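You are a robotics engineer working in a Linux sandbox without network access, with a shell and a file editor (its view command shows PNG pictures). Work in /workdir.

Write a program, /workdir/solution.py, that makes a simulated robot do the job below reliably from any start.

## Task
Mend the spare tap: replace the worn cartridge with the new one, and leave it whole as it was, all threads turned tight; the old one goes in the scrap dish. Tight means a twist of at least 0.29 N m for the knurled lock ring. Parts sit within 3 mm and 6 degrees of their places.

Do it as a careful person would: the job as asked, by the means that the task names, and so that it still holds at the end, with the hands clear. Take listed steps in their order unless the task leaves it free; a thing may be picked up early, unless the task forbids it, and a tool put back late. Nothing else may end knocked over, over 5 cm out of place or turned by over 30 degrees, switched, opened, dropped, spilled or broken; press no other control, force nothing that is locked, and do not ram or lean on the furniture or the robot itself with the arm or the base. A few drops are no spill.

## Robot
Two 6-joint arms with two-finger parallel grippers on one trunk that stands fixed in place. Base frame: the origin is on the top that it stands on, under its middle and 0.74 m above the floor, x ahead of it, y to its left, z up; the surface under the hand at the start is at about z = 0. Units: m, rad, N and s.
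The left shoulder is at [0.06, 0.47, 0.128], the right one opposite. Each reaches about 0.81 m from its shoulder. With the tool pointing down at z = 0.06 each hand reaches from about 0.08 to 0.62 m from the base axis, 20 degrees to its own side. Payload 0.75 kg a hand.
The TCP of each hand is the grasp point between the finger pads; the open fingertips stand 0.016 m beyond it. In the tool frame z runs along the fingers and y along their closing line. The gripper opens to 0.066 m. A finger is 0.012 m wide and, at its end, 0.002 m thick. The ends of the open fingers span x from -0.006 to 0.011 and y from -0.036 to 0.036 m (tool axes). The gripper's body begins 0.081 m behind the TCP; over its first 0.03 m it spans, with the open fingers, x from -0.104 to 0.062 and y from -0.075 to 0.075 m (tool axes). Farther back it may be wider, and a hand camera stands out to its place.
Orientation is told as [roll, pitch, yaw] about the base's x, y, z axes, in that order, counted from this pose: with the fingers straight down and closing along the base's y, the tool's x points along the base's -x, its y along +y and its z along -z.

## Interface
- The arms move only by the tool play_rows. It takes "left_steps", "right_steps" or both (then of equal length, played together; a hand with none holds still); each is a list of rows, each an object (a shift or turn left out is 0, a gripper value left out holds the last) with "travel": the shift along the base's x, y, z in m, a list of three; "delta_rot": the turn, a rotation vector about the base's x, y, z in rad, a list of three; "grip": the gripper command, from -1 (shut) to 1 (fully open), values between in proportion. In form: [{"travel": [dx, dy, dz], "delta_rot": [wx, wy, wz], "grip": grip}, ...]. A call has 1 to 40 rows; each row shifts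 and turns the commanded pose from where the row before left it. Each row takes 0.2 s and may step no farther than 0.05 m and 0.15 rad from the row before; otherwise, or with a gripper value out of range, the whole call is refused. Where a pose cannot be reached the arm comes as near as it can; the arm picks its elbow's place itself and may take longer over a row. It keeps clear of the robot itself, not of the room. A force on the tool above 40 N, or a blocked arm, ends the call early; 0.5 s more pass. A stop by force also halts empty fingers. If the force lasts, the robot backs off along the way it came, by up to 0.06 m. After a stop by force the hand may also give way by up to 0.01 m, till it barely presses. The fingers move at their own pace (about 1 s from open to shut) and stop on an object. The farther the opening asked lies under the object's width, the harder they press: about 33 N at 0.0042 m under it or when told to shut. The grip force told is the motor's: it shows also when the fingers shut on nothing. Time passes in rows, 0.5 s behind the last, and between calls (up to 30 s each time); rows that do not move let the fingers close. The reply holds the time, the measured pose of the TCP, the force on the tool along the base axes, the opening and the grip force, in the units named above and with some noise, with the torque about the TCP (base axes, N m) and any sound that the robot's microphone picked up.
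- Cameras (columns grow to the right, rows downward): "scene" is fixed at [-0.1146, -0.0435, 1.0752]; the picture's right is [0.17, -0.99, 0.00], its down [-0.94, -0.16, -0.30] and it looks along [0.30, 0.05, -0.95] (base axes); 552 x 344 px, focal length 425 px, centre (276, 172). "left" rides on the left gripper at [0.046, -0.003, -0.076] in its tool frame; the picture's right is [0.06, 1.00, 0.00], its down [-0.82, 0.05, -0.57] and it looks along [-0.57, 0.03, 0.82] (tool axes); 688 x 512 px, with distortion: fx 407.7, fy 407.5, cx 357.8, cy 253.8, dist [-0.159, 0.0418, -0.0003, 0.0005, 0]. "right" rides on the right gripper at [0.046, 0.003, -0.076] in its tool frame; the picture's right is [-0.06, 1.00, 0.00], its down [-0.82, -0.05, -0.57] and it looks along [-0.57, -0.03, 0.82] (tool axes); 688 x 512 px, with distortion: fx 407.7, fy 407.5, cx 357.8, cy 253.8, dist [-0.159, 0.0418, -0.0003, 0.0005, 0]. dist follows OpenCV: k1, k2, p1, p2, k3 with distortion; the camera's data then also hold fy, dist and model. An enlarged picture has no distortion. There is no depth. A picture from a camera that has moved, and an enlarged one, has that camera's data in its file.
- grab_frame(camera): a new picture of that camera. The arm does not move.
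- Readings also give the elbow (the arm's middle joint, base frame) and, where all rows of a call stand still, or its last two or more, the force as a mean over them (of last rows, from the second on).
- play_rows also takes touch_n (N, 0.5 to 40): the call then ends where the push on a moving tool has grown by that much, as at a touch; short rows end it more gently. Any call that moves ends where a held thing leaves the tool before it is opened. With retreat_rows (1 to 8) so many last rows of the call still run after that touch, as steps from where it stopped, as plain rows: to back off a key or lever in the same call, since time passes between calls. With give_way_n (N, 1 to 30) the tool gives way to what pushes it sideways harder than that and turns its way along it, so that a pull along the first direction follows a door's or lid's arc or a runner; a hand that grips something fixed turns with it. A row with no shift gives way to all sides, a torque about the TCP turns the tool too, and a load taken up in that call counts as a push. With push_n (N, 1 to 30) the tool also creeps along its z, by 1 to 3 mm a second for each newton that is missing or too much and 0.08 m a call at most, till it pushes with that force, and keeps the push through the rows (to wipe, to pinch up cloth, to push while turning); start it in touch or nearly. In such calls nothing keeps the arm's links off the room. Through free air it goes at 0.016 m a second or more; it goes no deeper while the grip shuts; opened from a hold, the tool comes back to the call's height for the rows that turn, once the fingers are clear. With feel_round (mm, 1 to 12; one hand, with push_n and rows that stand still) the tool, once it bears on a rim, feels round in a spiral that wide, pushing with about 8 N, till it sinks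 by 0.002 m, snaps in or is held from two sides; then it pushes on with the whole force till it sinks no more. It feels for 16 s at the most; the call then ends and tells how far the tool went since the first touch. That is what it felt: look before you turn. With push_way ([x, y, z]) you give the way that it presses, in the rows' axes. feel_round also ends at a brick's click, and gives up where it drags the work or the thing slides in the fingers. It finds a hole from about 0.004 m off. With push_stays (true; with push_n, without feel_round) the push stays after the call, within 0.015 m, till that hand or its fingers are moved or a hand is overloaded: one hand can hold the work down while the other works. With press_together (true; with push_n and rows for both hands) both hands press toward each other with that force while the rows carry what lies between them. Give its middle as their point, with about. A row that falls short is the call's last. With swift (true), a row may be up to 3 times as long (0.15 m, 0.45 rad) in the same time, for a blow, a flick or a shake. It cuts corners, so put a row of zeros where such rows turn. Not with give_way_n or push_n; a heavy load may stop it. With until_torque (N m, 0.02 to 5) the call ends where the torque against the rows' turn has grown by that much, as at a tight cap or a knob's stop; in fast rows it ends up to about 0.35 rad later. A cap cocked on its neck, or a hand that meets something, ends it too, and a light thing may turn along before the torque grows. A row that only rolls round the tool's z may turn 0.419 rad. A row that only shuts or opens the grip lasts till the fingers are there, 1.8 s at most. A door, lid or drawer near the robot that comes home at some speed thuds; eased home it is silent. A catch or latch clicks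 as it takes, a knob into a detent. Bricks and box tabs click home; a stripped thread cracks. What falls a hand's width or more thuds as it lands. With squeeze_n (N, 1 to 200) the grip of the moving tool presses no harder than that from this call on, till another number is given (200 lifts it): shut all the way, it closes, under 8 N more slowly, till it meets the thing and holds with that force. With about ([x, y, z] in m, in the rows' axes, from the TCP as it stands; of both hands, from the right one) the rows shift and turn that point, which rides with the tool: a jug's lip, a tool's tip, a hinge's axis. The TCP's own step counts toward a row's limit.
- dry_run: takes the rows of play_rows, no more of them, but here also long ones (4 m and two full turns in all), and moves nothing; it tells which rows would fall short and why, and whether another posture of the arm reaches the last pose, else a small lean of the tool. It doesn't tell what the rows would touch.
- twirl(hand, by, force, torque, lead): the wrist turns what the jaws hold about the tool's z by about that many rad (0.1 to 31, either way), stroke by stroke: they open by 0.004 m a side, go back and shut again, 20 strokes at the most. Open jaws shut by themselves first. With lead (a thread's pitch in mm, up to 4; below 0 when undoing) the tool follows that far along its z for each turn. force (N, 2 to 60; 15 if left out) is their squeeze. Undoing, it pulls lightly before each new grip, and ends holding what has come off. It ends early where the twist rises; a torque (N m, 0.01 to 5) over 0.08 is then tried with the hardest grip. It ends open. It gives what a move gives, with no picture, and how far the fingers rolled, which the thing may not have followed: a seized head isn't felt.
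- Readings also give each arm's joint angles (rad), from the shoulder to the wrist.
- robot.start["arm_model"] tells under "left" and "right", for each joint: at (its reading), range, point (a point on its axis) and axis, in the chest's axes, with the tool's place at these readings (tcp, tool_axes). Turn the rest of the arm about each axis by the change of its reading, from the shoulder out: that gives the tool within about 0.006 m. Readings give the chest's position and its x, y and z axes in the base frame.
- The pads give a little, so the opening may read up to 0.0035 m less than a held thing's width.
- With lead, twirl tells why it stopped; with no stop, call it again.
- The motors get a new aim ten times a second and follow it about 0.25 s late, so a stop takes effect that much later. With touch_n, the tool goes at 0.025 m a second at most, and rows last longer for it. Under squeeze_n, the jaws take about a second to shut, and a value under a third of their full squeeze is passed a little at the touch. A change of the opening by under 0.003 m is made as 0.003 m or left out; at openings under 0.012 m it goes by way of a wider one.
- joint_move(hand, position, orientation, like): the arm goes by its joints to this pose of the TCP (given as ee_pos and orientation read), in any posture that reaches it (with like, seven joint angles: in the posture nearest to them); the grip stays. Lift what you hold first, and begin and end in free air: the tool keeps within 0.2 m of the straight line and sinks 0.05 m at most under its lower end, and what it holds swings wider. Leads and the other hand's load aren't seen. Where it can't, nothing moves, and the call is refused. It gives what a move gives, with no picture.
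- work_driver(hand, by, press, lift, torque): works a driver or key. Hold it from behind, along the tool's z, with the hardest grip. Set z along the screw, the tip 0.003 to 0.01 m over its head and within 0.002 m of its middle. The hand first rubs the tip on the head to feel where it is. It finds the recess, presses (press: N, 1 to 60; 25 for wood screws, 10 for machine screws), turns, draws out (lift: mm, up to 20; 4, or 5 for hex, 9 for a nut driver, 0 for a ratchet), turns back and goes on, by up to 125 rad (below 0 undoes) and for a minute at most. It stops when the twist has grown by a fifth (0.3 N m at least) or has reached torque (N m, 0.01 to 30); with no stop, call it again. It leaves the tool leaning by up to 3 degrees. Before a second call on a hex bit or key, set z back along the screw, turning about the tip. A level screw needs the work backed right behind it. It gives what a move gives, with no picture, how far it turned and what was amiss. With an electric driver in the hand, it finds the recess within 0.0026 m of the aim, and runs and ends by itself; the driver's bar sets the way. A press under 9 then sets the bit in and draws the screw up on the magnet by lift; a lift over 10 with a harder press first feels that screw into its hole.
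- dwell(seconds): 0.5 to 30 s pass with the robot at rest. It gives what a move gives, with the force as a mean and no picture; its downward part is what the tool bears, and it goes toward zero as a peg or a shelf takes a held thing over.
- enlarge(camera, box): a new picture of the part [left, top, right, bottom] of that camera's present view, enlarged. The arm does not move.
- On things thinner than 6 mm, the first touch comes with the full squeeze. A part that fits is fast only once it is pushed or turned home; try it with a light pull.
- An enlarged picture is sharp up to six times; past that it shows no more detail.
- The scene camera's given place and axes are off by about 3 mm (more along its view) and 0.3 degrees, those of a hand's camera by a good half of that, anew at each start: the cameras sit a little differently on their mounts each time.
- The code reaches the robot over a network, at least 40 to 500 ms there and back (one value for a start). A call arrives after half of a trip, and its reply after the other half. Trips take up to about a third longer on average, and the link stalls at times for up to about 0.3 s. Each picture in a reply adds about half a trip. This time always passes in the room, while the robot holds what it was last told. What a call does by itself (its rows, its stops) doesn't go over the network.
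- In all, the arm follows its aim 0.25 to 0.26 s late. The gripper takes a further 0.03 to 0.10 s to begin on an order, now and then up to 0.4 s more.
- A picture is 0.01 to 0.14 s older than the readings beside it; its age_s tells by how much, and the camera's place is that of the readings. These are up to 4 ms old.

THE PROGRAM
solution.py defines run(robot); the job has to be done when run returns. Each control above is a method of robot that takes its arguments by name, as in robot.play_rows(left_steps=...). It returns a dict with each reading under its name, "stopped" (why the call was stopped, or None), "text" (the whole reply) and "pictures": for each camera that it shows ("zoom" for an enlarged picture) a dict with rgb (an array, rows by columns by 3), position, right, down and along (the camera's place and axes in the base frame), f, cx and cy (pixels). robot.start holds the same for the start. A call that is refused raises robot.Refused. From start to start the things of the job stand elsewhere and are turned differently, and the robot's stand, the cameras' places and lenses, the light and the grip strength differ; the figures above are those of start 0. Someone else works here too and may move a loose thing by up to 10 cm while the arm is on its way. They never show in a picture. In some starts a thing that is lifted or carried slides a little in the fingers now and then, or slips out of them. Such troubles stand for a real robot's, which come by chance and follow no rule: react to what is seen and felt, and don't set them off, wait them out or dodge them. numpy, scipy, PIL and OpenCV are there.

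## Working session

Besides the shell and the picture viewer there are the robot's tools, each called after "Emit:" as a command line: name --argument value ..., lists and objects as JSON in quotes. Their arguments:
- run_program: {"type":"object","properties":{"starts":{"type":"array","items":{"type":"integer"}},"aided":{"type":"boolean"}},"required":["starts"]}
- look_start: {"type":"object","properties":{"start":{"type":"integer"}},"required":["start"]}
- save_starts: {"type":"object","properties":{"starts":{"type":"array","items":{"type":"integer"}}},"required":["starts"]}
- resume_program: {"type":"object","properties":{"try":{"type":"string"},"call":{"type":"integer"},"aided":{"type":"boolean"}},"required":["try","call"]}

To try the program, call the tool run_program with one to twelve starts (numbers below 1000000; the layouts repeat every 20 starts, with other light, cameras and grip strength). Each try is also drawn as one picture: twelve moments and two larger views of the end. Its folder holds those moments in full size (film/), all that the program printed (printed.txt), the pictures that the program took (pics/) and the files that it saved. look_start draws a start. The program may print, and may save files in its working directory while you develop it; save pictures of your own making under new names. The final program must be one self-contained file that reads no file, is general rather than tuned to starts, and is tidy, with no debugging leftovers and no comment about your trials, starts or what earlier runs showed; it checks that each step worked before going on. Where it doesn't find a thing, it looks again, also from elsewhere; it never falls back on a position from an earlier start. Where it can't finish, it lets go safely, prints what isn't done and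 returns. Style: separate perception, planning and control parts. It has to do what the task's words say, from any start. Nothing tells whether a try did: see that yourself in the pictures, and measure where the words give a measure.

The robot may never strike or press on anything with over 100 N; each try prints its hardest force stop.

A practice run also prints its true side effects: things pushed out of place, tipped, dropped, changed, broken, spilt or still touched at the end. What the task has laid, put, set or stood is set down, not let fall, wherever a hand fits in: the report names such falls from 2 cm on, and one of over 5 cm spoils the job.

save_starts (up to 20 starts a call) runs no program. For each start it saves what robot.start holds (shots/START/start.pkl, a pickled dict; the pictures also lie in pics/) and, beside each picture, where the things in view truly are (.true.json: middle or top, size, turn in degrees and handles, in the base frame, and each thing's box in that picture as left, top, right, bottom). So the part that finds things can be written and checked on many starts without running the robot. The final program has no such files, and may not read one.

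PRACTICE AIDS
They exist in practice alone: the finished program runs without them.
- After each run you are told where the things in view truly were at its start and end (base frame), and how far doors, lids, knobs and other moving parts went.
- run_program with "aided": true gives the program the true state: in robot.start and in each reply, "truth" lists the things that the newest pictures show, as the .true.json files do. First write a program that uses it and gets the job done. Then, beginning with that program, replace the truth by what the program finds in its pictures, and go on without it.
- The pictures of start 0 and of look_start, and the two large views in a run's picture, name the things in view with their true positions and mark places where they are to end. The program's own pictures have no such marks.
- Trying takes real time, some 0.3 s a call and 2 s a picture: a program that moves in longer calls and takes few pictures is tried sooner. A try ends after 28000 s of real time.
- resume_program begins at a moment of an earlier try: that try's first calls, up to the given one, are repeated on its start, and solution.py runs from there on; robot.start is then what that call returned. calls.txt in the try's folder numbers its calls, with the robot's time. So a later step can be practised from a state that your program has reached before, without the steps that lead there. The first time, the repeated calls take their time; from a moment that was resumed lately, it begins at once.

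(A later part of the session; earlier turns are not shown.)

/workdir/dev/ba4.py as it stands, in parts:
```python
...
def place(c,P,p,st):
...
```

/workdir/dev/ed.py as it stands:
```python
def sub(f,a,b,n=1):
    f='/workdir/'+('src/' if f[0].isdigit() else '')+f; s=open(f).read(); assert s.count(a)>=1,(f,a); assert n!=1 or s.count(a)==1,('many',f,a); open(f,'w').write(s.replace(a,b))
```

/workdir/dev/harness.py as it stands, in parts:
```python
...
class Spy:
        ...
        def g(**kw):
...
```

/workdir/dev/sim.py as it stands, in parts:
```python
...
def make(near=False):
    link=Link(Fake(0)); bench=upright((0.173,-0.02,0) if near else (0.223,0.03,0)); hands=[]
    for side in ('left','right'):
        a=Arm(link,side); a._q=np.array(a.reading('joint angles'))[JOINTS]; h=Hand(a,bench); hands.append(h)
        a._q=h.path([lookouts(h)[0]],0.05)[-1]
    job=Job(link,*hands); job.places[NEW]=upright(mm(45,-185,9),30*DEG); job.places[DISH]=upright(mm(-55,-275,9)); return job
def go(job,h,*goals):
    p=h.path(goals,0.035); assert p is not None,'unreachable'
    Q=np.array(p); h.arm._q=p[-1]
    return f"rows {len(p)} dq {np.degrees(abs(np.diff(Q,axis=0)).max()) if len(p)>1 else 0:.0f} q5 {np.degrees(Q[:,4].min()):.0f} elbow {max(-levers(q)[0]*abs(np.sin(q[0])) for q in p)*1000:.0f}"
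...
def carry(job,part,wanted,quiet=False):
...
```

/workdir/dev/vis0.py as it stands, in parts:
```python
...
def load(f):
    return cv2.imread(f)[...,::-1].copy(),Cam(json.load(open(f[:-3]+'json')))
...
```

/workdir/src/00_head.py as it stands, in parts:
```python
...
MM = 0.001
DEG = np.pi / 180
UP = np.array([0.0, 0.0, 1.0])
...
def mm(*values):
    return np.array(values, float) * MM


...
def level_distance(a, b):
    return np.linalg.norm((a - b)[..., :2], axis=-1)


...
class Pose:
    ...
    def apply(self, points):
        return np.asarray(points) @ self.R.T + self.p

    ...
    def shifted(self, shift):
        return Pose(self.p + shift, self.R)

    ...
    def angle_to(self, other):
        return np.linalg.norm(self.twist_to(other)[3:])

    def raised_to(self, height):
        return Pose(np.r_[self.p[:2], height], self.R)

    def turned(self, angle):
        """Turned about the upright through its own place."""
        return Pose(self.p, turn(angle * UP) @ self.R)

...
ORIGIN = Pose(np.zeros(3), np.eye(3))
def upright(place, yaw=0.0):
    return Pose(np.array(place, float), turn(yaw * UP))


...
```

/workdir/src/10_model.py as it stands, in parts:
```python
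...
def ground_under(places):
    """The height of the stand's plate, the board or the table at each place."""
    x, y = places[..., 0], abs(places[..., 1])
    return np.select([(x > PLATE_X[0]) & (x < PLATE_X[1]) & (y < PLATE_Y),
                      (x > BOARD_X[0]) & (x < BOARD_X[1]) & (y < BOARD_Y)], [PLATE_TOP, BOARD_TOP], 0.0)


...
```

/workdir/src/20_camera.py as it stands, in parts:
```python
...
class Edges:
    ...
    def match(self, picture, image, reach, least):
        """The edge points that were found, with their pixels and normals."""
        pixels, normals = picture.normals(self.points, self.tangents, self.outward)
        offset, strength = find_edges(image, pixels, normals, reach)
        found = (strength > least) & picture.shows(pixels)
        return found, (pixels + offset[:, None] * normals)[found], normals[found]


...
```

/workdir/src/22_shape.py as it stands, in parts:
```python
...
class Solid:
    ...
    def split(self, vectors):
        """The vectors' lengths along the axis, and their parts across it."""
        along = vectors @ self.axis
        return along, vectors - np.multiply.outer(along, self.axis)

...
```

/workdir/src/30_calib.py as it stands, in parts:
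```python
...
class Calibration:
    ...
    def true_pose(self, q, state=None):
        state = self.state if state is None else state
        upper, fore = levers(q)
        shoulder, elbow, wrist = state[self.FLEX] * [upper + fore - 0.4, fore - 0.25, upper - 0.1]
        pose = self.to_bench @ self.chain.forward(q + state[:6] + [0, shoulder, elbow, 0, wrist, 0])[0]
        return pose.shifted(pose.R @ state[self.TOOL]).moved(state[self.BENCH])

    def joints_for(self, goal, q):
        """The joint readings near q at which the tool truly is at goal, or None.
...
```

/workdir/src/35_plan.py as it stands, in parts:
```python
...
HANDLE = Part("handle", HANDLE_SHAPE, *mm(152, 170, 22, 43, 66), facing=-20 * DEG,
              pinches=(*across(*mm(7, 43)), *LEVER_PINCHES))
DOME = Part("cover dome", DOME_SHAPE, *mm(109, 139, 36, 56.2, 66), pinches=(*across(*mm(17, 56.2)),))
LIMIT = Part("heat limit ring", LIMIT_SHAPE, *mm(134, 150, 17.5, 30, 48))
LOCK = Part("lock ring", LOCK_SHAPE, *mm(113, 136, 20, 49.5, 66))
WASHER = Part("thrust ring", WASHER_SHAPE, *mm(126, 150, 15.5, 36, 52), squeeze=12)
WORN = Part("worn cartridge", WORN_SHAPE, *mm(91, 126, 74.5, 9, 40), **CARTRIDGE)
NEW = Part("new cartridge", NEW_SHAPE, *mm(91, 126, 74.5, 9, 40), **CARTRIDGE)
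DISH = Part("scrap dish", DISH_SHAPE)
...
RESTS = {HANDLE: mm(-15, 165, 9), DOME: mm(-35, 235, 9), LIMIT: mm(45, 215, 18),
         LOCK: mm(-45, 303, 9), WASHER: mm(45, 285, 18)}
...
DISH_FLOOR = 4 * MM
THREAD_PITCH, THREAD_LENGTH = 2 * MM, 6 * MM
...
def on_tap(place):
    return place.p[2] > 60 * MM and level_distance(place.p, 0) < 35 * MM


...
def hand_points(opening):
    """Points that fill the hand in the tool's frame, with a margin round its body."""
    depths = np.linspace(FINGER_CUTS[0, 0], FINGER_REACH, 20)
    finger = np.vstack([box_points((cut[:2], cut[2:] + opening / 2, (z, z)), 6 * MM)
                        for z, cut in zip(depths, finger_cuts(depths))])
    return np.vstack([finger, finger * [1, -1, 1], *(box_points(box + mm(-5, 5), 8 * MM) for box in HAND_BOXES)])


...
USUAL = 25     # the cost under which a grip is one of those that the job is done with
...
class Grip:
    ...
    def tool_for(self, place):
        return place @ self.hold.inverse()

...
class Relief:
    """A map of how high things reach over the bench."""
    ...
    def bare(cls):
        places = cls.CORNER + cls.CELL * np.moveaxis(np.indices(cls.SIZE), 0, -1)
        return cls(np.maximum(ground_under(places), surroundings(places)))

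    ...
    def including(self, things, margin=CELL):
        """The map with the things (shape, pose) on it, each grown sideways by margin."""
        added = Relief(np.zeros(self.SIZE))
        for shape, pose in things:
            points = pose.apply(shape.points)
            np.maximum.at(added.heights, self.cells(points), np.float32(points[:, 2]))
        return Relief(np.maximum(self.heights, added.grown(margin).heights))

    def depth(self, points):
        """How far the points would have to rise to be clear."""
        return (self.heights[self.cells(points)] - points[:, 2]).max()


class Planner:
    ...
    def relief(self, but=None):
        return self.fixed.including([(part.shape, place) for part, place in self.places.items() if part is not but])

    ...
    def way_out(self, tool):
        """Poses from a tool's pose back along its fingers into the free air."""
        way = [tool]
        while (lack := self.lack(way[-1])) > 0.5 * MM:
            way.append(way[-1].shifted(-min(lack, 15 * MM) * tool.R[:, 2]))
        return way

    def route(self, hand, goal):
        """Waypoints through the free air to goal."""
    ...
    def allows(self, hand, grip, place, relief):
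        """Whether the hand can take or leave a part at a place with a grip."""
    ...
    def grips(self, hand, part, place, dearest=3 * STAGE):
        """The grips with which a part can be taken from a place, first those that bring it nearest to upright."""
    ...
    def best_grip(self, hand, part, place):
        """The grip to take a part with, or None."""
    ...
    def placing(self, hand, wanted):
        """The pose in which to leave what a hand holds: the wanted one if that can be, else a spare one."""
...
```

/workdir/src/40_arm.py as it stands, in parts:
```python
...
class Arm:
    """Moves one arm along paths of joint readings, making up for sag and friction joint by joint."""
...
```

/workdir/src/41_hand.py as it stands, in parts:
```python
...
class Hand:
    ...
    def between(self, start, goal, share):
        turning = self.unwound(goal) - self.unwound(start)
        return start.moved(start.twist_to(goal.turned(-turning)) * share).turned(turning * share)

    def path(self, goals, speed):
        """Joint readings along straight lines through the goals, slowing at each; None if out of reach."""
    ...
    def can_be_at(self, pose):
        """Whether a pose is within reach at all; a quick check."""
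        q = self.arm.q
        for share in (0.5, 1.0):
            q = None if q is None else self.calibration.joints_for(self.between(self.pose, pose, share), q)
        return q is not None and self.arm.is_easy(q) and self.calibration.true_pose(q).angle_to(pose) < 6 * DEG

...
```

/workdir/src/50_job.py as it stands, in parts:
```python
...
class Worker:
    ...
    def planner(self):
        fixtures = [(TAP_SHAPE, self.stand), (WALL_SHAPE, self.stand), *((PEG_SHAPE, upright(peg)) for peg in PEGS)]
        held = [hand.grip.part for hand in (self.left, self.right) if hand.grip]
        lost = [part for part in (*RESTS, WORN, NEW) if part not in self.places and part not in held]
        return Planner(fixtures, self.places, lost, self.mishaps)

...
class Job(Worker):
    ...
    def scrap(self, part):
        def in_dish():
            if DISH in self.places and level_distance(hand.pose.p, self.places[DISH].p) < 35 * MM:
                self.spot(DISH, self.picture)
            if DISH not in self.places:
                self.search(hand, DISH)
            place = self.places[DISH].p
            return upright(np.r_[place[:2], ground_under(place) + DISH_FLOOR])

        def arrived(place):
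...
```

```bash
cd /workdir && cat > dev/d411.py <<'E'
exec(open('/workdir/dev/lib.py').read())
import builtins
_p=print
src=open('/workdir/dev/harness.py').read()
PARTS={p.name:p for p in (HANDLE,DOME,LIMIT,LOCK,WASHER,WORN,NEW,DISH)}
class Un(pickle.Unpickler):
    def persistent_load(s,i): return None if i=='spy' else globals()[i[2:]] if i[0]=='c' else PARTS[i[2:]]
n,job,T0,truth=Un(open(sys.argv[1],'rb')).load()
h=job.right
print(np.degrees(h.calibration.state[:6]), job.places)
_q={}
Arm.q0=Arm.q
Arm.q=property(lambda a:a._q)
for x in (job.left,job.right): x.arm._q=x.arm.q0
pl=job.planner(); g=pl.best_grip(h,WORN,job.places[WORN]); tool=g.tool_for(job.places[WORN])
h.arm._q=h.path(pl.route(h,pl.way_out(tool)[-1]),0.035)[-1]
h.grip=g; del job.places[WORN]; pl=job.planner()
d=job.places[DISH].p
grip=g; relief=pl.relief()
loose = [(part.shape, place) for part, place in pl.places.items() if not on_tap(place)]
room = Relief.bare().including(loose, 6 * MM)
for dx in (0,5,10,15):
  wanted=upright(np.r_[d[:2]+[dx*MM,0],ground_under(d)+DISH_FLOOR])
  for a in np.arange(0,360,90):
    target=wanted.turned(a*DEG+job.seats.get(WORN,ORIGIN).yaw); t=grip.tool_for(target)
    q=h.arm.q
    for share in (0.5,1.0): q=None if q is None else h.calibration.joints_for(h.between(h.pose,t,share),q)
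    print(dx,a,'yaw %.0f'%np.degrees(t.yaw),'room %.1f'%(1000*room.depth(target.apply(WORN.shape.points))),'hand %.1f'%(1000*relief.depth(t.apply(hand_points(grip.opening)))),'can',h.can_be_at(t),None if q is None else (np.degrees(q),np.degrees(h.calibration.true_pose(q).angle_to(t))),'allows',pl.allows(h,grip,target,relief))
E
OMP_NUM_THREADS=1 python3 dev/d411.py runs/043_start411/cp_7.pkl; cat src/23_parts.py
```

```text
[ 1.28  0.25 -0.42 -4.05 -0.25  4.19] {worn cartridge: Pose(p=array([ 0.  , -0.  ,  0.09]), R=array([[ 1., -0.,  0.],
       [ 0.,  1.,  0.],
       [ 0.,  0.,  1.]])), new cartridge: Pose(p=array([ 0.05, -0.18,  0.01]), R=array([[ 0.85, -0.52,  0.  ],
       [ 0.52,  0.85,  0.  ],
       [ 0.  ,  0.  ,  1.  ]])), scrap dish: Pose(p=array([-0.05, -0.28,  0.01]), R=array([[ 1., -0.,  0.],
       [ 0.,  1.,  0.],
       [ 0.,  0.,  1.]])), handle: Pose(p=array([-0.01,  0.17,  0.01]), R=array([[ 1.  ,  0.01,  0.  ],
       [-0.01,  1.  ,  0.  ],
       [ 0.  ,  0.  ,  1.  ]])), cover dome: Pose(p=array([-0.03,  0.24,  0.01]), R=array([[1., 0., 0.],
       [0., 1., 0.],
       [0., 0., 1.]])), heat limit ring: Pose(p=array([0.05, 0.21, 0.02]), R=array([[1., 0., 0.],
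       [0., 1., 0.],
       [0., 0., 1.]])), lock ring: Pose(p=array([-0.04,  0.3 ,  0.01]), R=array([[1., 0., 0.],
       [0., 1., 0.],
       [0., 0., 1.]])), thrust ring: Pose(p=array([0.05, 0.29, 0.02]), R=array([[1., 0., 0.],
       [0., 1., 0.],
       [0., 0., 1.]]))}
0 0 yaw 90 room 2.2 hand -56.3 can True (array([ 68.3 , -27.7 , 144.42,   4.43,  63.8 , -24.98]), np.float64(4.359690496237675e-05)) allows True
0 90 yaw 180 room 2.2 hand -56.3 can True (array([  68.31,  -27.74,  144.45,    4.4 ,   63.75, -114.95]), np.float64(0.00019982827157386389)) allows True
0 180 yaw -90 room 2.2 hand -56.3 can True (array([ 68.26, -27.75, 144.45,   4.47,  63.73, 154.96]), np.float64(0.0004546898823461754)) allows True
0 270 yaw -0 room 2.2 hand -56.3 can True (array([ 68.25, -27.7 , 144.42,   4.49,  63.77,  64.94]), np.float64(0.00022499858161325942)) allows True
5 0 yaw 90 room 2.2 hand -56.3 can True (array([ 66.85, -27.29, 144.14,   4.43,  63.67, -26.43]), np.float64(4.102669334315359e-05)) allows True
5 90 yaw 180 room 2.2 hand -56.3 can True (array([  66.86,  -27.33,  144.17,    4.41,   63.63, -116.41]), np.float64(0.0002396495434834988)) allows True
5 180 yaw -90 room 2.2 hand -56.3 can True (array([ 66.8 , -27.34, 144.17,   4.47,  63.61, 153.5 ]), np.float64(0.00044670385771855217)) allows True
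5 270 yaw -0 room 2.2 hand -56.3 can True (array([ 66.79, -27.29, 144.14,   4.5 ,  63.65,  63.48]), np.float64(0.000195611419385207)) allows True
10 0 yaw 90 room 2.2 hand -56.3 can True (array([ 65.42, -26.85, 143.84,   4.44,  63.55, -27.86]), np.float64(0.0003905427821656093)) allows True
10 90 yaw 180 room 2.2 hand -56.3 can True (array([  65.43,  -26.9 ,  143.87,    4.41,   63.5 , -117.84]), np.float64(0.00028466584996625545)) allows True
10 180 yaw -90 room 2.2 hand -56.3 can True (array([ 65.37, -26.9 , 143.87,   4.48,  63.48, 152.07]), np.float64(0.0004263357277847057)) allows True
10 270 yaw -0 room 2.2 hand -56.3 can True (array([ 65.37, -26.86, 143.84,   4.51,  63.53,  62.05]), np.float64(0.0001679330925708398)) allows True
15 0 yaw 90 room 2.2 hand -49.3 can True (array([ 64.03, -26.4 , 143.52,   4.44,  63.42, -29.26]), np.float64(0.0004105760363478131)) allows True
15 90 yaw 180 room 2.2 hand -56.3 can True (array([  64.03,  -26.44,  143.55,    4.42,   63.37, -119.25]), np.float64(0.00033286511655543545)) allows True
15 180 yaw -90 room 2.2 hand -49.3 can True (array([ 63.98, -26.44, 143.55,   4.49,  63.35, 150.67]), np.float64(0.00040614843470041043)) allows True
15 270 yaw -0 room 2.2 hand -56.3 can True (array([ 63.97, -26.4 , 143.52,   4.51,  63.4 ,  60.65]), np.float64(0.0001418059537845158)) allows True
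def lathe(*outline):
    """The solids of a turned body, from points (radius, height) of its outline in mm."""
    return [Solid((0, 0, low), (0, 0, high), r, s) for (r, low), (s, high) in zip(outline, outline[1:]) if high > low]


def ring_of(radius, height):
    return Edges.circle(radius * MM, height * MM, 8).points


def square(half, height, gap=0.0):
    """The four sides of a level square, each short of the corners by gap."""
    return [mm((half, gap - half, height), (half, half - gap, height)) @ spin.T for spin in spins(2 * np.pi, np.pi / 2)]


def cartridge_shape(**colours):
    lug = mm((17.6, -3, 29), (20.4, -3, 29), (20.4, 3, 29), (17.6, 3, 29))
    lugs = [lug[i:i + 2] @ turn(side * np.pi / 2 * UP).T for i in range(3) for side in (1, -1)]
    return Shape(lathe((17.5, 0), (17.5, 34.2), (10.6, 34.2), (10.6, 54.4), (5, 54.4), (5, 74.7)),
                 mm((17.5, 34.2), (10.6, 54.4), (17.5, 0), (10.7, 35)),
                 square(5, 74.7) + [mm((x, y, 55), (x, y, 74.7)) for x in (-5, 5) for y in (-5, 5)] + lugs,
                 period=np.pi, rests=((FOOT, 12), (SIDE, 15)), **colours)


FOOT, SIDE, HEAD = (0, 0, -1), (1, 0, 0), (0, 0, 1)
HANDLE_SHAPE = Shape(lathe((22, 0), (22, 10), (20.5, 19.5), (18.3, 23.3))
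                     + [Solid((-21, y, 17.5), (-88.5, y, 28.3), 4.2, 3.3) for y in (-6.3, 0, 6.3)],
                     rims=mm((18.85, 23.2)), low_rims=mm((21.3, 0.5)),
                     lines=mm(((-22, -7.5, 21.6), (-86, -7.5, 31.6)), ((-22, 7.5, 21.6), (-86, 7.5, 31.6)),
                              ((-88.2, -8, 31.6), (-88.2, 8, 31.6))),
                     dots={"red": mm(-6.2, 4, 24.8), "blue": mm(-6.2, -4, 24.8)}, period=2 * np.pi,
                     rests=((FOOT, 38), ((-0.13, 0.95, 0.29), 16), ((-0.13, -0.95, 0.29), 16), (HEAD, 30)))
DOME_SHAPE = Shape(lathe((29.6, 0), (29.6, 37.1), (27, 40)), mm((27, 40), (9, 40), (29.6, 37.1)),
                   low_rims=mm((29.6, 0), (26, 0)), paint=("grey", ring_of(18, 30)),
                   rests=((FOOT, 30), (SIDE, 18), (HEAD, 25)))
LOCK_SHAPE = Shape(lathe((26, 0), (26, 19.5), (24.85, 21)), mm((24.85, 21), (11.2, 21), (26, -0.3)),
                   low_rims=mm((23.8, 0)), paint=("yellow", ring_of(22, 12)), rests=((FOOT, 40), (SIDE, 8), (HEAD, 35)))
LIMIT_SHAPE = Shape(lathe((16, 0), (16, 9)), mm((15.85, 9), (11.8, 9), (16.1, 0.2)), low_rims=mm((11.8, 0)),
                    paint=("red", ring_of(13.8, 6)), rests=((FOOT, 45), (SIDE, 1)))
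WASHER_SHAPE = Shape(lathe((18.5, 0), (18.5, 5)), mm((18.5, 5), (11.8, 5), (18.6, 0)), low_rims=mm((11.8, 0)),
                     paint=("grey", ring_of(15, 4)), rests=((FOOT, 45),))
WORN_SHAPE = cartridge_shape(paint=("olive", ring_of(14, 30)))
NEW_SHAPE = cartridge_shape(paint=("blue", ring_of(14, 30)),
                            lugs=mm(*itertools.product((-2, 0, 2), (-19.7, -19, 19, 19.7), [28.5])))
DISH_SHAPE = Shape([Solid((0, 0, 0), (0, 0, 3), 40)], lines=square(47.6, 25, 10) + square(45.5, 24.4, 10),
                   paint=("yellow", ring_of(30, 4)), period=np.pi / 2)
TAP_SHAPE = Shape(lathe((31, 16), (31, 108.5), (23, 108.5), (23, 119.5))
                  + [Solid((13, -95, 66), (13, 95, 66), 22), Solid((0, 0, 38), (-38, -168, 38), 13)]
                  + [Solid((13, y, 66), (56, y, 66), 21) for y in (-75, 75)]
                  + [Solid((56, y, 66), (64, y, 66), 30) for y in (-75, 75)])
WALL_SHAPE = Shape([Solid((67.3, -109.5, 106), (67.3, 109.5, 106), 2.7)])
PEG_SHAPE = Shape([Solid((0, 0, 9), (0, 0, 28), 9), Solid((0, -18, 13), (0, 18, 13), 4.5)])
PEGS = mm((45, 215, 0), (45, 285, 0))
```

```bash
cd /workdir && cat src/22_shape.py; cat dev/s1.py; cat dev/cases.py | head -40
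```

```text
# =============================================================================
# Perception: the parts
# =============================================================================

class Solid:
    """A cylinder or a cut-off cone between two points, with one radius or two; all are given in mm."""

    def __init__(self, start, end, *radii):
        self.ends, self.radii = mm(start, end), mm(radii[0], radii[-1])
        self.length = np.linalg.norm(self.ends[1] - self.ends[0])
        self.axis = unit(self.ends[1] - self.ends[0])

    def split(self, vectors):
        """The vectors' lengths along the axis, and their parts across it."""
        along = vectors @ self.axis
        return along, vectors - np.multiply.outer(along, self.axis)

    def hides(self, points, eye, margin):
        (height, out), (rise, way) = self.split(points - self.ends[0]), self.split(eye - points + 1e-9)
        enter, leave = np.sort((np.array([[-margin], [self.length + margin]]) - height) / rise, axis=0).clip(0, 1)
        closest = np.clip(-(out * way).sum(1) / (way * way).sum(1), enter, leave)
        return (leave > enter) & (np.linalg.norm(out + closest[:, None] * way, axis=1) < self.radii.min() + margin)

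    def flanks(self, eye):
        """The two lines along which its side turns away from eye."""
        height, out = self.split(eye - self.ends[0])
        cosine = (self.radii[0] + (self.radii[1] - self.radii[0]) * height / self.length) / np.linalg.norm(out)
        normals = [turn(side * np.arccos(cosine) * self.axis) @ unit(out) for side in (1, -1) if abs(cosine) < 1]
        return [Edges.line(*self.ends + np.outer(self.radii, n), n, int(self.length * 400) + 1) for n in normals]

    def points(self, step):
        """Points that fill it, about step apart."""
        def shares(length):
            return np.linspace(0, 1, int(length / step) + 2)

        spoke = unit(np.cross(self.axis, (1.0, 0.01, 0.0)))
        spokes = [turn(2 * np.pi * share * self.axis) @ spoke for share in shares(2 * np.pi * self.radii.max())]
        disc = np.multiply.outer(shares(self.radii.max()), spokes).reshape(-1, 3)
        return np.vstack([self.ends[0] + share * self.length * self.axis + np.interp(share, (0, 1), self.radii) * disc
                          for share in shares(self.length)])


class Shape:
    """A thing's look in its own frame: z is its axis, the origin lies at its foot.

    Its solids hide what lies behind them. rims are circles (radius, height) and lines
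    pairs of points that show as edges; low_rims show only from the side or from below.
    dots are coloured spots, paint is a colour with points that have it, and lugs are
    more such points that tell the part from itself turned crosswise. period is the turn
    after which it looks the same, 0 for a round part. rests are the ways in which it lies
    still: its direction that then points down, and the lean from which it settles so.
    """

    def __init__(self, solids=(), rims=(), lines=(), low_rims=(), dots=None, paint=None, lugs=None, period=0.0,
                 rests=(((0, 0, -1), 0),)):
        self.solids, self.dots, self.paint, self.lugs, self.period = solids, dots or {}, paint, lugs, period
        self.downs, self.leeways = unit(np.array([down for down, _ in rests])), np.radians([lean for _, lean in rests])
        rims, self.low_rims = ([Edges.circle(radius, height, int(radius * 2400) + 12) for radius, height in circles]
                               for circles in (rims, low_rims))
        lines = [Edges.line(a, b, np.cross(b - a, (0.1, 0.2, 1)), int(np.linalg.norm(b - a) * 400) + 2)
                 for a, b in lines]
        self.edges = Edges.join(rims + lines) if rims or lines else None
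        self.points = np.vstack([solid.points(3 * MM) for solid in solids] + [line.points for line in lines])
        self.corners = self.points[ConvexHull(self.points, qhull_options="Qt").vertices]
        self.middle = (self.points.min(0) + self.points.max(0)) * UP / 2

    def hides(self, points, pose, eye, margin=-0.3 * MM):
        """Which points lie in or behind the solids, grown by margin, when the shape is at pose."""
        back, blocked = pose.inverse(), np.zeros(len(points), bool)
        for solid in self.solids:
            blocked |= solid.hides(back.apply(points), back.apply(eye), margin)
        return blocked

    def edges_from(self, pose, eye):
        """The edges that face eye when the shape is at pose."""
        eye = pose.inverse().apply(eye)
        if unit(eye)[2] > 0.55:
            return self.edges[~self.hides(self.edges.points, ORIGIN, eye)]
        flanks = Edges.join([self.edges[:0]] + [flank for solid in self.solids for flank in solid.flanks(eye)])
        edges = Edges.join([flanks[~self.hides(2 * flanks.points - eye, ORIGIN, eye)], *self.low_rims, self.edges])
        edges = edges[~self.hides(edges.points, ORIGIN, eye)]
        sights = edges.points - eye
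        sights *= np.linalg.norm(eye) / np.linalg.norm(sights, axis=1, keepdims=True)
        return edges[~np.tril(cdist(sights, sights) < 1.3 * MM, -1).any(1)]

    def dots_from(self, picture, pose, others):
        """The dots, if they show."""
        top = pose.apply([2 * self.middle])
        if self.dots and unit(picture.pose.p - top) @ pose.R[:, 2] > 0.25 and picture.shows(picture.project(top)):
            return {} if covered(top, picture.pose.p, others) else self.dots
        return {}

    def seen(self, picture, pose, others):
        """The edges that show when the part is at pose among other (shape, pose) pairs."""
        edges = self.edges_from(pose, picture.pose.p)
        points = pose.apply(edges.points)
        return edges[picture.shows(picture.project(points)) & ~covered(points, picture.pose.p, others)]

    def has_colour(self, picture, places, axes):
        """The share of the paint's points that have its colour, for each of many places."""
        if self.paint is None:
            return np.ones(len(places))
        colour, points = self.paint
        pixels = picture.project(points @ axes.T + places[:, None])
        shown = picture.shows(pixels)
        return ((sample(picture.colour(colour), pixels) > 1) & shown).sum(1) / np.maximum(shown.sum(1), 1)

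    def lugs_shown(self, picture, pose):
        """How many more of the lugs' points in sight have the paint's colour than not."""
        points = pose.apply(self.lugs)
        pixels = picture.project(points)
        in_sight = picture.shows(pixels) & ~self.hides(points, pose, picture.pose.p, 0.0)
        return np.sign(sample(picture.colour(self.paint[0]), pixels) - 1) @ in_sight

    def nearest_rest(self, downs):
        """For each of its directions that might point down, the nearest rest and the angle to that."""
        if self.period < 2 * np.pi:
            downs = np.stack([np.hypot(downs[:, 0], downs[:, 1]), 0 * downs[:, 1], downs[:, 2]], 1)
        angles = np.arccos(np.clip(downs @ self.downs.T, -1, 1))
        return angles.argmin(1), angles.min(1)

    def on_ground(self, axes):
        """Its pose with these axes when it touches the level 0 with its middle over the origin."""
        return Pose(np.r_[-(axes @ self.middle)[:2], -(self.corners @ axes[2]).min()], axes)


def covered(points, eye, things, margin=-0.3 * MM):
    """Which points lie in or behind any of the things (shape, pose)."""
    blocked = np.zeros(len(points), bool)
    for shape, pose in things:
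        blocked |= shape.hides(points, pose, eye, margin)
    return blocked


@dataclass
class Sighting:
    """Where a part was seen, how much of what should show of it was found, and how many full views that makes."""
    pose: Pose = None
    share: float = 0.0
    views: float = 0.0

    def merit(self, views):
        return self.share * min(self.views / views, 1.0)


DOT_WORTH = 6     # as evidence of a part, each coordinate of a dot counts for so many points of its edges
DOT_WEIGHT = 60   # and for so many in finding its pose, since edges on chrome may be mere reflections


def match_shape(picture, shape, pose, others, reach):
    """A shape's points that are found in a picture, their pixels and normals, which of them are dots,
    and the worth of all that should have been found."""
    edges = shape.seen(picture, pose, others)
    found, pixels, normals = edges.placed(pose).match(picture, picture.rgb, reach, 10)
    points, expected = edges.points[found], len(edges)
    for colour, spot in shape.dots_from(picture, pose, others).items():
        expected += 2 * DOT_WORTH
        if (dot := picture.dot_near(colour, pose.apply(spot), 2 * reach)) is not None:
            points, pixels = np.vstack([points, spot, spot]), np.vstack([pixels, dot, dot])
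            normals = np.vstack([normals, np.eye(2)])
    return points, pixels, normals, np.arange(len(points)) >= found.sum(), expected


def refine_shape(pictures, shape, pose, freedoms, others, reaches=(10, 6, 3, 2, 2)):
    """Moves a shape by its freedoms (twists, each one standard deviation long) till it fits the pictures."""
    x = np.zeros(len(freedoms))
    for reach in reaches:
        matches = [match_shape(picture, shape, pose.moved(x @ freedoms), others, reach) for picture in pictures]
        dots, expected = np.concatenate([match[-2] for match in matches]), sum(match[-1] for match in matches)
        if expected < 15:
            return Sighting(pose)

        def residual(step):
            place = pose.moved(step @ freedoms)
            return np.concatenate([((picture.project(place.apply(points)) - pixels) * normals).sum(1)
                                   for picture, (points, pixels, normals, *_) in zip(pictures, matches)])

        x, _ = robust_fit(residual, x, np.eye(len(x)), reach / 3, np.where(dots, DOT_WEIGHT, 1))
    place = pose.moved(x @ freedoms)
    coloured = max(shape.has_colour(picture, place.p[None], place.R)[0] for picture in pictures) > 0.3
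    views = sum(match[-1] / len(shape.edges_from(place, picture.pose.p)) for picture, match in zip(pictures, matches))
    return Sighting(place, coloured * np.where(dots, DOT_WORTH, 1) @ (abs(residual(x)) < 1.0) / expected, views)


def score_places(picture, shape, places, axes, blur):
    """How well the shape's edges follow those of the picture, for each of many nearby places."""
    middle = Pose(places.mean(0), axes)
    edges = shape.edges_from(middle, picture.pose.p)[::2]
    pixels = picture.project(edges.points @ axes.T + places[:, None])
    edges = edges.placed(middle)
    x, y = picture.normals(edges.points, edges.tangents, edges.outward)[1].T
    grain, shown = sample(picture.grain(blur), pixels), picture.shows(pixels)
    scores = ((grain[..., 0] * (x * x - y * y) + grain[..., 1] * 2 * x * y) * shown).sum(1)
    scores /= np.maximum(shown.sum(1), 0.75 * len(edges))
    for colour, spot in shape.dots_from(picture, middle, []).items():
        misses = np.linalg.norm(picture.project(axes @ spot + places)[:, None] - picture.dots(colour), axis=2)
        scores += 0.3 * np.exp(-0.5 * (misses.min(1, initial=1e3) / (3 * blur)) ** 2)
    return scores


def likely_poses(picture, shape, guesses, step):
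    """The few poses that suit a picture best, from guesses: pairs of axes and of places about step apart."""
    ranked, each = [], np.clip(20 // len(guesses), 1, 4)
    for axes, places in guesses:
        places = places[picture.shows(picture.project(places), -60, masked=False)]
        places = places[shape.has_colour(picture, places, axes) > 0.25]
        if len(places):
            blur = 0.5 * step * picture.focal[0] / np.linalg.norm(places.mean(0) - picture.pose.p)
            scores = score_places(picture, shape, places, axes, int(np.clip(round(blur), 1, 8)))
            ranked += [(scores[i], Pose(places[i], axes)) for i in np.argsort(-scores)[:each]]
    return [pose for _, pose in sorted(ranked, key=lambda entry: -entry[0])[:8]]


def best_fit(pictures, shape, poses, freedoms, others, views=0.5):
    """The best sighting that any of the poses leads to, where so many full views of the part are asked for."""
    fits = [refine_shape(pictures, shape, pose, freedoms, others) for pose in poses]
    best = max(fits, key=lambda fit: fit.merit(views), default=Sighting())
    if shape.lugs is not None and best.share:
        crosswise = best.pose @ upright((0, 0, 0), np.pi / 2)
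        if sum(shape.lugs_shown(picture, crosswise) - shape.lugs_shown(picture, best.pose) for picture in pictures) > 0:
            return refine_shape(pictures, shape, crosswise, freedoms, others, (6, 3, 2, 2))
    return best


def lying_poses(picture, shape, down, around, reach, others):
    """Likely poses of a part that lies with its direction down on the ground, within reach of a place."""
    tiles = [around * [1, 1, 0] + tile + lattice(48 * MM, 4 * MM) for tile in lattice(reach, 100 * MM)]
    for tile in tiles:
        tile[:, 2] = ground_under(tile)
    tiles = [tile[~covered(tile + shape.middle, picture.pose.p, others) & (surroundings(tile) == 0)] for tile in tiles]
    lying = shape.on_ground(Rotation.align_vectors([-UP], [down])[0].as_matrix())
    turns = spins(shape.period if abs(down[2]) == 1 else 2 * np.pi, 12 * DEG)
    guesses = [(spin @ lying.R, tile + spin @ lying.p) for spin in turns for tile in tiles]
    return likely_poses(picture, shape, guesses, 4 * MM)


def threaded_poses(picture, shape, foot):
    """Likely poses of a part that is caught on an upright pin, anywhere from foot to 45 mm above it."""
    level = foot + shape.middle + lattice(6 * MM, 3 * MM)
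    middles = np.vstack([level + mm(0, 0, rise) for rise in range(0, 46, 4)])
    leans = [turn(lean) for lean in lattice(24 * DEG, 12 * DEG) if np.linalg.norm(lean) < 28 * DEG]
    guesses = [(lean @ spin, middles - lean @ shape.middle) for lean in leans for spin in spins(shape.period, 12 * DEG)]
    return likely_poses(picture, shape, guesses, 3 * MM)


STANDING = np.diag([3 * MM, 3 * MM, 0.3 * MM, 0.3 * DEG, 0.3 * DEG, 5 * DEG])
LOOSE = np.diag([3 * MM, 3 * MM, 2 * MM, 4 * DEG, 4 * DEG, 5 * DEG])
HANGING = np.diag([0.3 * MM, 0.5 * MM, 2 * MM, 0.5 * DEG, 2 * DEG, 2 * DEG])    # in the tool's axes, about the pads


def find_near(picture, shape, guess, others):
    """The sighting of a part that lies within a few millimetres of guess."""
    turns = np.arange(-10, 11, 5) * DEG if shape.period else [0.0]
    guesses = [(guess.turned(angle).R, guess.p + lattice(6 * MM, 1.5 * MM)) for angle in turns]
    return best_fit([picture], shape, likely_poses(picture, shape, guesses, 1.5 * MM), STANDING, others)


def find_standing(picture, shape, around, reach, others):
    """The sighting of a part that stands on its foot within reach of a place."""
    poses = lying_poses(picture, shape, -UP, around, reach, others)
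    return best_fit([picture], shape, poses, STANDING * [1, 1, 5, 1, 1, 2], others)


def find_fallen(pictures, shape, poses, seat, others):
    """The sighting of a part that may lie in any way; adds the newest picture's likely poses to poses."""
    picture = pictures[-1]
    for down in shape.downs:
        poses += lying_poses(picture, shape, down, picture.pose.apply(150 * MM * UP), 200 * MM, others)
    poses += threaded_poses(picture, shape, seat)
    return best_fit(pictures, shape, poses, LOOSE, others, 1.7)


def find_held(picture, shape, tool, hold, others):
    """The sighting of a part that was taken at hold in the tool's frame and may have slid since."""
    pads = tool @ upright(PINCH * UP)
    freedoms = HANGING @ np.kron(np.eye(2), tool.R.T)
    freedoms[:, :3] += np.cross(freedoms[:, 3:], (tool @ hold).p - pads.p)
    best = refine_shape([picture], shape, tool @ hold, freedoms, others, (8, 5, 3, 2, 2))
    if best.share < 0.7:
        slides = mm(*itertools.product((-1, 0, 1), [0], range(-3, 13))) @ tool.R.T
        swung = [pads @ swing(angle * DEG) @ hold.shifted(-PINCH * UP) for angle in range(-30, 31, 3)]
        poses = likely_poses(picture, shape, [(pose.R, pose.p + slides) for pose in swung], 2 * MM)
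        slid = best_fit([picture], shape, poses, freedoms, others)
        if slid.share > best.share + 0.1:
            return slid
    return best


exec(open('/workdir/dev/sim.py').read())
for near in (False,True):
    job=make(near); print('near',near,[[h.reaches(p) for p in lookouts(h)] for h in (job.left,job.right)])
    for p in RESTS: carry(job,p,upright(RESTS[p]),near)
    carry(job,WORN,upright(mm(-55,-275,13))); carry(job,NEW,upright(NEW.seat*UP))
    for p in reversed(RESTS): carry(job,p,upright(p.seat*UP))
exec(open('/workdir/dev/lib.py').read())
PARTS={p.name:p for p in (HANDLE,DOME,LIMIT,LOCK,WASHER,WORN,NEW,DISH)}
def unflat(a):
    if isinstance(a,tuple) and len(a) and isinstance(a[0],str): return Pose(a[1],a[2]) if a[0]=='pose' else TAP_SHAPE if a[1]=='tap' else PARTS[a[1]].shape
    if isinstance(a,list):
        return tuple(unflat(x) for x in a) if len(a)==2 and isinstance(a[0],tuple) and a[0][0]=='shape' else [unflat(x) for x in a]
    return a
def truth_pose(name,t,origin):
    if t is None: return None
    c=np.array(t['centre'])-origin; yaw=np.radians(t['yaw']+90)
    if name=='handle': return upright([c[0]+0.033*np.cos(yaw),c[1]+0.033*np.sin(yaw),c[2]-0.0158],yaw)
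    return upright([c[0],c[1],c[2]-t['size'][2]/2],yaw)
def load_cases(pat):
    for d in sorted(glob.glob('/workdir/runs/'+pat+'*')):
        if not os.path.exists(d+'/cases.pkl'): continue
        log=pickle.load(open(d+'/log.pkl','rb')); grabs=[n for n,name,*_ in log if name=='grab_frame']
        files=[f for f in sorted(glob.glob(d+'/pics/*.png')) if not os.path.basename(f).startswith('000')]
        files=files[len(files)-len(grabs):]
        for c in pickle.load(open(d+'/cases.pkl','rb')):
            if c['n'] not in grabs: continue
            c['file']=files[grabs.index(c['n'])]; c['run']=os.path.basename(d); yield c
def case_pic(c):
    p=loadpic(c['file']); m,opening,side=c['mount']
    if m is not None: p.mask=finger_mask(p.at(unflat(m)),opening)
    return p.at(Pose(*c['cam']))
def overlay(p,shape,pose,others=[],size=130,zoom=3):
    im=bgr(p); u=p.project(pose.apply(shape.points.mean(0))); x0,y0=np.clip(u-size,0,p.size-2*size).astype(int)
    im=cv2.resize(im[y0:y0+2*size,x0:x0+2*size],None,fx=zoom,fy=zoom,interpolation=cv2.INTER_CUBIC)
    e=shape.seen(p,pose,others).placed(pose); px,nr=p.normals(e.points,e.tangents,e.outward); off,st=find_edges(p.rgb,px,nr,2)
    ok=(st>10)&(abs(off)<1)
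    draw(im,(px[ok]-[x0,y0]+.5)*zoom-.5,(0,255,0)); draw(im,(px[~ok]-[x0,y0]+.5)*zoom-.5,(255,0,255)); return im
```

```bash
cd /workdir && python3 - <<'E'
import re,glob,collections,numpy as np
np.set_printoptions(precision=1,suppress=True,linewidth=200)
D=collections.defaultdict(list)
for f in sorted(glob.glob('runs/0[34][0-9]_*/notes.txt')):
    if f<'runs/035': continue
    for l in open(f):
        m=re.match(r'\s+(W?near|standing|held) (.+?) (\d\.\d\d) (\d+) \[(.+?)\] err \[(.+?)\]',l)
        if m and float(m[3])>=0.42 and 'truetilt' not in l:
            p=np.array(m[5].split(),float); e=np.array(m[6].split(),float)
            D[m[1],m[2],'tap' if abs(p[1])<40 else 'off'].append(np.r_[e,float(m[3])])
for k in sorted(D):
    a=np.array(D[k]); print(k,len(a),'mean',a[:,:3].mean(0),'sd',a[:,:3].std(0),'zrange',a[:,2].min(),a[:,2].max(),'xymax %.1f'%np.hypot(a[:,0],a[:,1]).max(),'minshare',a[:,3].min())
E
```

```text
('Wnear', 'cover dome', 'off') 177 mean [-0.6 -0.1 -0.1] sd [0.6 0.8 0.1] zrange -0.3 0.1 xymax 2.1 minshare 0.81
('Wnear', 'handle', 'off') 182 mean [ 0.6 -1.3 -0.7] sd [0.4 0.8 0.2] zrange -1.4 -0.1 xymax 3.5 minshare 0.6
('Wnear', 'heat limit ring', 'off') 89 mean [ 0.1 -0.1 -0.4] sd [0.3 0.6 0.1] zrange -0.5 -0.1 xymax 1.3 minshare 0.72
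('Wnear', 'lock ring', 'off') 89 mean [-1.5  0.3 -0.6] sd [0.4 0.5 0.1] zrange -0.7 -0.4 xymax 2.6 minshare 0.9
('Wnear', 'new cartridge', 'off') 24 mean [ 0.4  2.  -1.3] sd [0.1 0.6 0.5] zrange -1.8 -0.6 xymax 2.8 minshare 0.62
('Wnear', 'scrap dish', 'off') 78 mean [ 0.1 -0.4 -0.2] sd [0.8 1.2 1.5] zrange -1.9 3.0 xymax 5.0 minshare 0.72
('held', 'cover dome', 'off') 46 mean [-0.3 -0.1  0. ] sd [0.3 0.4 0.3] zrange -0.5 0.6 xymax 1.3 minshare 0.78
('held', 'cover dome', 'tap') 45 mean [-0.4 -0.   0.3] sd [0.5 0.5 0.3] zrange -0.3 1.0 xymax 1.4 minshare 0.81
('held', 'handle', 'off') 44 mean [ 0.5 -0.4  0.1] sd [1.2 0.5 1.3] zrange -6.1 2.8 xymax 4.2 minshare 0.56
('held', 'handle', 'tap') 45 mean [ 0.6  0.2 -0.3] sd [0.9 0.6 0.9] zrange -3.4 3.9 xymax 4.5 minshare 0.54
('held', 'heat limit ring', 'off') 47 mean [0.  0.7 1. ] sd [0.3 0.4 0.4] zrange 0.1 1.9 xymax 1.7 minshare 0.69
('held', 'heat limit ring', 'tap') 46 mean [-0.4 -0.2  1.4] sd [0.5 0.7 0.4] zrange 0.3 2.2 xymax 2.1 minshare 0.74
('held', 'lock ring', 'off') 45 mean [-0.1 -0.3  0. ] sd [0.5 0.7 0.4] zrange -0.9 1.0 xymax 1.9 minshare 0.74
('held', 'lock ring', 'tap') 39 mean [-0.3 -1.1  0.5] sd [0.4 0.5 0.4] zrange -0.2 1.7 xymax 2.2 minshare 0.77
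('held', 'new cartridge', 'off') 1 mean [-0.5  1.1  0.9] sd [0. 0. 0.] zrange 0.9 0.9 xymax 1.2 minshare 0.61
('held', 'new cartridge', 'tap') 45 mean [-0.   0.8 -0.1] sd [0.3 0.5 1.3] zrange -2.7 2.7 xymax 2.0 minshare 0.62
('held', 'thrust ring', 'off') 45 mean [0.1 0.  0.7] sd [0.3 0.5 0.4] zrange -0.1 1.4 xymax 1.3 minshare 0.68
('held', 'thrust ring', 'tap') 44 mean [-0.3  0.2  1.6] sd [0.4 0.4 0.4] zrange 0.6 2.5 xymax 1.3 minshare 0.72
('held', 'worn cartridge', 'off') 59 mean [-0.2  0.1  1.2] sd [0.4 0.4 0.4] zrange 0.1 1.7 xymax 1.2 minshare 0.55
('near', 'cover dome', 'off') 126 mean [-0.3  0.2 -0.1] sd [0.5 0.6 0.1] zrange -0.5 0.1 xymax 2.2 minshare 0.69
('near', 'cover dome', 'tap') 143 mean [-0.3  0.2 -0.2] sd [0.4 0.5 0.5] zrange -1.0 1.5 xymax 1.8 minshare 0.54
('near', 'handle', 'off') 146 mean [ 0.6  0.  -0.5] sd [1.4 1.1 0.3] zrange -1.2 0.3 xymax 8.7 minshare 0.45
('near', 'handle', 'tap') 142 mean [ 0.8 -0.1 -0.3] sd [0.7 0.7 0.5] zrange -1.5 0.4 xymax 2.7 minshare 0.58
('near', 'heat limit ring', 'off') 112 mean [-0.1  0.2 -0.3] sd [0.4 0.6 0.1] zrange -0.5 0.0 xymax 4.2 minshare 0.53
('near', 'heat limit ring', 'tap') 98 mean [-0.3 -0.1  0.7] sd [0.3 0.6 0.8] zrange 0.5 7.1 xymax 3.1 minshare 0.52
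('near', 'lock ring', 'off') 108 mean [-0.2 -0.3 -0.6] sd [0.5 0.8 0.1] zrange -1.6 -0.3 xymax 2.3 minshare 0.79
('near', 'lock ring', 'tap') 143 mean [-0.2 -0.1  0.6] sd [0.3 0.8 0.5] zrange 0.2 4.4 xymax 2.8 minshare 0.69
('near', 'new cartridge', 'off') 53 mean [-0.   0.4 -0.9] sd [0.8 0.5 0.3] zrange -1.5 0.1 xymax 6.2 minshare 0.48
('near', 'new cartridge', 'tap') 45 mean [-0.1  0.7  0.8] sd [0.3 0.4 0.1] zrange 0.6 1.0 xymax 1.6 minshare 0.63
('near', 'scrap dish', 'off') 100 mean [-0.3 -0.1 -0.9] sd [0.4 1.5 0.6] zrange -1.9 0.8 xymax 11.9 minshare 0.69
('near', 'thrust ring', 'off') 92 mean [ 0.1  0.6 -0.4] sd [0.3 0.6 0.1] zrange -0.6 -0.2 xymax 2.1 minshare 0.57
('near', 'thrust ring', 'tap') 96 mean [-0.2 -0.3  0.7] sd [0.3 0.6 0.1] zrange 0.5 1.9 xymax 1.6 minshare 0.61
('near', 'worn cartridge', 'off') 59 mean [-0.2 -0.2 -0.2] sd [0.4 0.5 0.1] zrange -0.5 -0.1 xymax 1.4 minshare 0.73
('near', 'worn cartridge', 'tap') 51 mean [-0.2  0.9  0.8] sd [0.4 0.5 0.2] zrange -0.2 1.7 xymax 2.5 minshare 0.64
('standing', 'cover dome', 'off') 6 mean [ 18.5 -35.2   0.4] sd [0.7 1.  0.3] zrange 0.1 0.9 xymax 40.6 minshare 0.46
('standing', 'handle', 'off') 16 mean [ 18.5 -41.7  -1.2] sd [44.8  6.9  4. ] zrange -9.3 3.5 xymax 120.6 minshare 0.43
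('standing', 'lock ring', 'off') 1 mean [18.8 16.  -0.4] sd [0. 0. 0.] zrange -0.4 -0.4 xymax 24.7 minshare 0.42
('standing', 'new cartridge', 'off') 38 mean [ 0.6  1.2 -1.2] sd [0.7 0.7 0.4] zrange -2.1 0.2 xymax 5.9 minshare 0.54
('standing', 'scrap dish', 'off') 38 mean [-0.6 -0.1 -1.2] sd [5.8 0.7 1. ] zrange -2.2 2.7 xymax 35.5 minshare 0.47
```

```bash
cd /workdir && grep -l "MOVED" runs/*/notes.txt | head -30; grep -h "MOVED" runs/*/notes.txt | head -30; grep -n "near heat limit ring.*err \[.* [3-9]\.[0-9]\]\|near lock ring.*err \[.* [3-9]\.[0-9]\]" runs/0[34]*/notes.txt | head; grep -c ODD runs/04*/notes.txt | grep -v ":0"
```

```text
runs/019_start14/notes.txt
runs/026_start14/notes.txt
runs/032_start16/notes.txt
runs/035_start44/notes.txt
runs/042_start306/notes.txt
runs/043_start406/notes.txt
  MOVED 65 tap stand [-1.  1.  0.] -1.0
  MOVED 223 tap stand [-12.  14.   0.] -1.0
  MOVED 223 tap parts board [-1.  2.  0.] 0.0
  MOVED 223 scrap dish [-1.  3.  0.] 0.0
  MOVED 78 tap stand [-6.  7.  0.] -2.0
  MOVED 317 tap stand [0. 0. 0.] -1.0
  MOVED 120 scrap dish [ 0.  0. -1.] -1.0
  MOVED 121 scrap dish [0. 0. 0.] 1.0
 [64: 45 T-0.08 w50.1]  MOVED 65 scrap dish [0. 0. 0.] -1.0
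  MOVED 125 scrap dish [ 0.  0. -1.] 1.0
runs/037_start11/notes.txt:34:    near lock ring 0.69 85 [  0.3   1.4 121.6] err [0.3 2.4 3.1] (yaw 49)
runs/037_start5/notes.txt:34:    near lock ring 0.44 58 [ -2.    4.  130.9] err [-2.   4.   5.4] (yaw 47) truetilt 12
runs/037_start5/notes.txt:43:    near lock ring 0.72 88 [ -0.4   2.8 122.9] err [-0.4  2.8  4.4] (yaw 47)
runs/037_start7/notes.txt:24:    near heat limit ring 0.80 82 [ -0.5   2.4 138.9] err [-0.5  2.4  5.4] (yaw 3)
runs/037_start7/notes.txt:31:    near heat limit ring 0.68 73 [ -0.2   2.1 140.6] err [-0.2  3.1  7.1] (yaw -2)
runs/042_start202/notes.txt:2
runs/043_start11/notes.txt:6
runs/043_start411/notes.txt:25
```

```bash
cd /workdir && cat runs/041_start202/printed.txt; cat runs/043_start411/printed.txt; ls runs | awk -F_ '{print $1}' | uniq -c | tail -50; grep -il "someone\|moved by" runs/*/printed.txt runs/*/calls.txt | head
```

```text
Trying again: the left hand was stopped on its way.
Trying again: the left hand was stopped on its way.
The lock ring is tight: the wrist read 0.52 N m.
The tap is mended and the worn cartridge is in the scrap dish.
      1 002
      1 003
      4 004
      2 005
      1 006
      1 007
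      1 008
      1 009
      1 010
      1 011
      1 012
      1 013
      1 014
      1 015
      1 016
      1 017
      6 018
      1 019
      1 020
      1 021
      1 022
      1 023
      1 024
      1 025
      1 026
      1 027
      1 028
      4 029
      6 031
     12 032
      1 033
      1 034
     12 035
      1 036
      5 037
      2 038
      4 039
      6 040
     10 041
     12 042
     12 043
```

```bash
cd /workdir && python3 - <<'E'
import pickle,glob,numpy as np,collections
for d in sorted(glob.glob('runs/0[34]*/log.pkl')):
    if d<'runs/031' or '037' in d or '036' in d: continue
    log=pickle.load(open(d,'rb')); last={}
    for n,name,kw,r in log:
        for t in r.get('truth',[]):
            if 'centre' not in t: continue
            c=np.array(t['centre']); o=last.get(t['name'])
            if o is not None and c[2]<0.07 and o[2]<0.07 and np.linalg.norm((c-o)[:2])>0.008: print(d,n,t['name'],(c-o)*1000)
            last[t['name']]=c
E
```

```text
runs/031_start6/log.pkl 156 cover dome [26. 15.  0.]
runs/032_start1/log.pkl 266 tap handle [ 29.  44. -36.]
runs/032_start16/log.pkl 78 tap stand [-6.  7.  0.]
runs/032_start19/log.pkl 183 cover dome [-27. -14.   0.]
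runs/035_start11/log.pkl 90 cover dome [-30.  -4.   0.]
runs/035_start44/log.pkl 231 tap handle [ 50. -25.   0.]
runs/035_start45/log.pkl 163 knurled lock ring [-29.  -9.   0.]
runs/039_start1/log.pkl 156 new cartridge [-53. -32. -20.]
runs/039_start40/log.pkl 129 new cartridge [-57. -18. -20.]
runs/042_start318/log.pkl 99 cover dome [-29. -11.   0.]
runs/043_start1/log.pkl 44 tap handle [ 59. -12.   0.]
runs/043_start11/log.pkl 138 new cartridge [-55.  -9. -20.]
```

```bash
cd /workdir && cat dev/ed.py && python3 - <<'E'
import sys; sys.path.insert(0,'dev')
exec(open('dev/ed.py').read())
sub('50_job.py','''            place = self.places[DISH].p
            return upright(np.r_[place[:2], ground_under(place) + DISH_FLOOR])
''','''            self.places[DISH] = self.places[DISH].raised_to(ground_under(self.places[DISH].p))
            return upright(self.places[DISH].p + DISH_FLOOR * UP)
''')
E
cat > dev/s5.py <<'E'
# margins of the usual picks and placings against errors in the noted places
exec(open('/workdir/dev/sim.py').read())
def check(job,part,wanted,label):
    h=job.right if part in (WORN,NEW) else job.left
    base=dict(job.places); q0=h.arm._q.copy()
    for other in list(base):
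        if other is not part and level_distance(base[other].p,base[part].p)>0.11 and level_distance(base[other].p,wanted.p)>0.11: continue
        out=[]
        for axis,vals in ((2,(-4,-3,-2,2,3,4)),(0,(-5,-3,3,5)),(1,(-5,-3,3,5))):
            for v in vals:
                job.places=dict(base); job.places[other]=base[other].shifted(np.eye(3)[axis]*v*MM); h.arm._q=q0.copy(); h.grip=None
                pl=job.planner(); g=next(pl.grips(h,part,job.places[part],USUAL+15),None)
                if g is None or g.oddness>=10: out.append(f"pick:{'xyz'[axis]}{v:+d}"); continue
                tool=g.tool_for(job.places[part]); go(job,h,*pl.route(h,pl.way_out(tool)[-1])); h.grip=g; del job.places[part]
                pl=job.planner(); pl.spare_poses=lambda *a,**k: iter(())
                try: pl.placing(h,wanted)
                except Failure: out.append(f"put:{'xyz'[axis]}{v:+d}")
        if out: print(label,part,'| moved',other,out,flush=True)
    job.places=dict(base); h.arm._q=q0; h.grip=None
    carry(job,part,wanted,True)
job=make(sys.argv[1]=='near')
for p in RESTS: check(job,p,upright(RESTS[p]),'off')
check(job,WORN,upright(mm(-55,-275,13)),'scrap'); check(job,NEW,upright(NEW.seat*UP),'fit')
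for p in reversed(RESTS): check(job,p,upright((p.seat+(THREAD_LENGTH if p is LOCK else 0))*UP),'fit'); job.places[p]=upright(p.seat*UP)
E
export OMP_NUM_THREADS=1; (timeout 560 python3 dev/s5.py near > /tmp/s5n.txt 2>&1 &) ; timeout 560 python3 dev/s5.py far > /tmp/s5f.txt 2>&1; sleep 5; cat /tmp/s5f.txt; echo; cat /tmp/s5n.txt
```

```text
def sub(f,a,b,n=1):
    f='/workdir/'+('src/' if f[0].isdigit() else '')+f; s=open(f).read(); assert s.count(a)>=1,(f,a); assert n!=1 or s.count(a)==1,('many',f,a); open(f,'w').write(s.replace(a,b))
off heat limit ring | moved heat limit ring ['pick:z-4', 'pick:z-3']
off heat limit ring | moved lock ring ['pick:z+4']
scrap worn cartridge | moved scrap dish ['put:z+3', 'put:z+4']
fit heat limit ring | moved lock ring ['put:z+4']

off heat limit ring | moved heat limit ring ['pick:z-4', 'pick:z-3']
off heat limit ring | moved lock ring ['pick:z+4']
scrap worn cartridge | moved scrap dish ['put:z+3', 'put:z+4']
fit heat limit ring | moved lock ring ['put:z+4']
```

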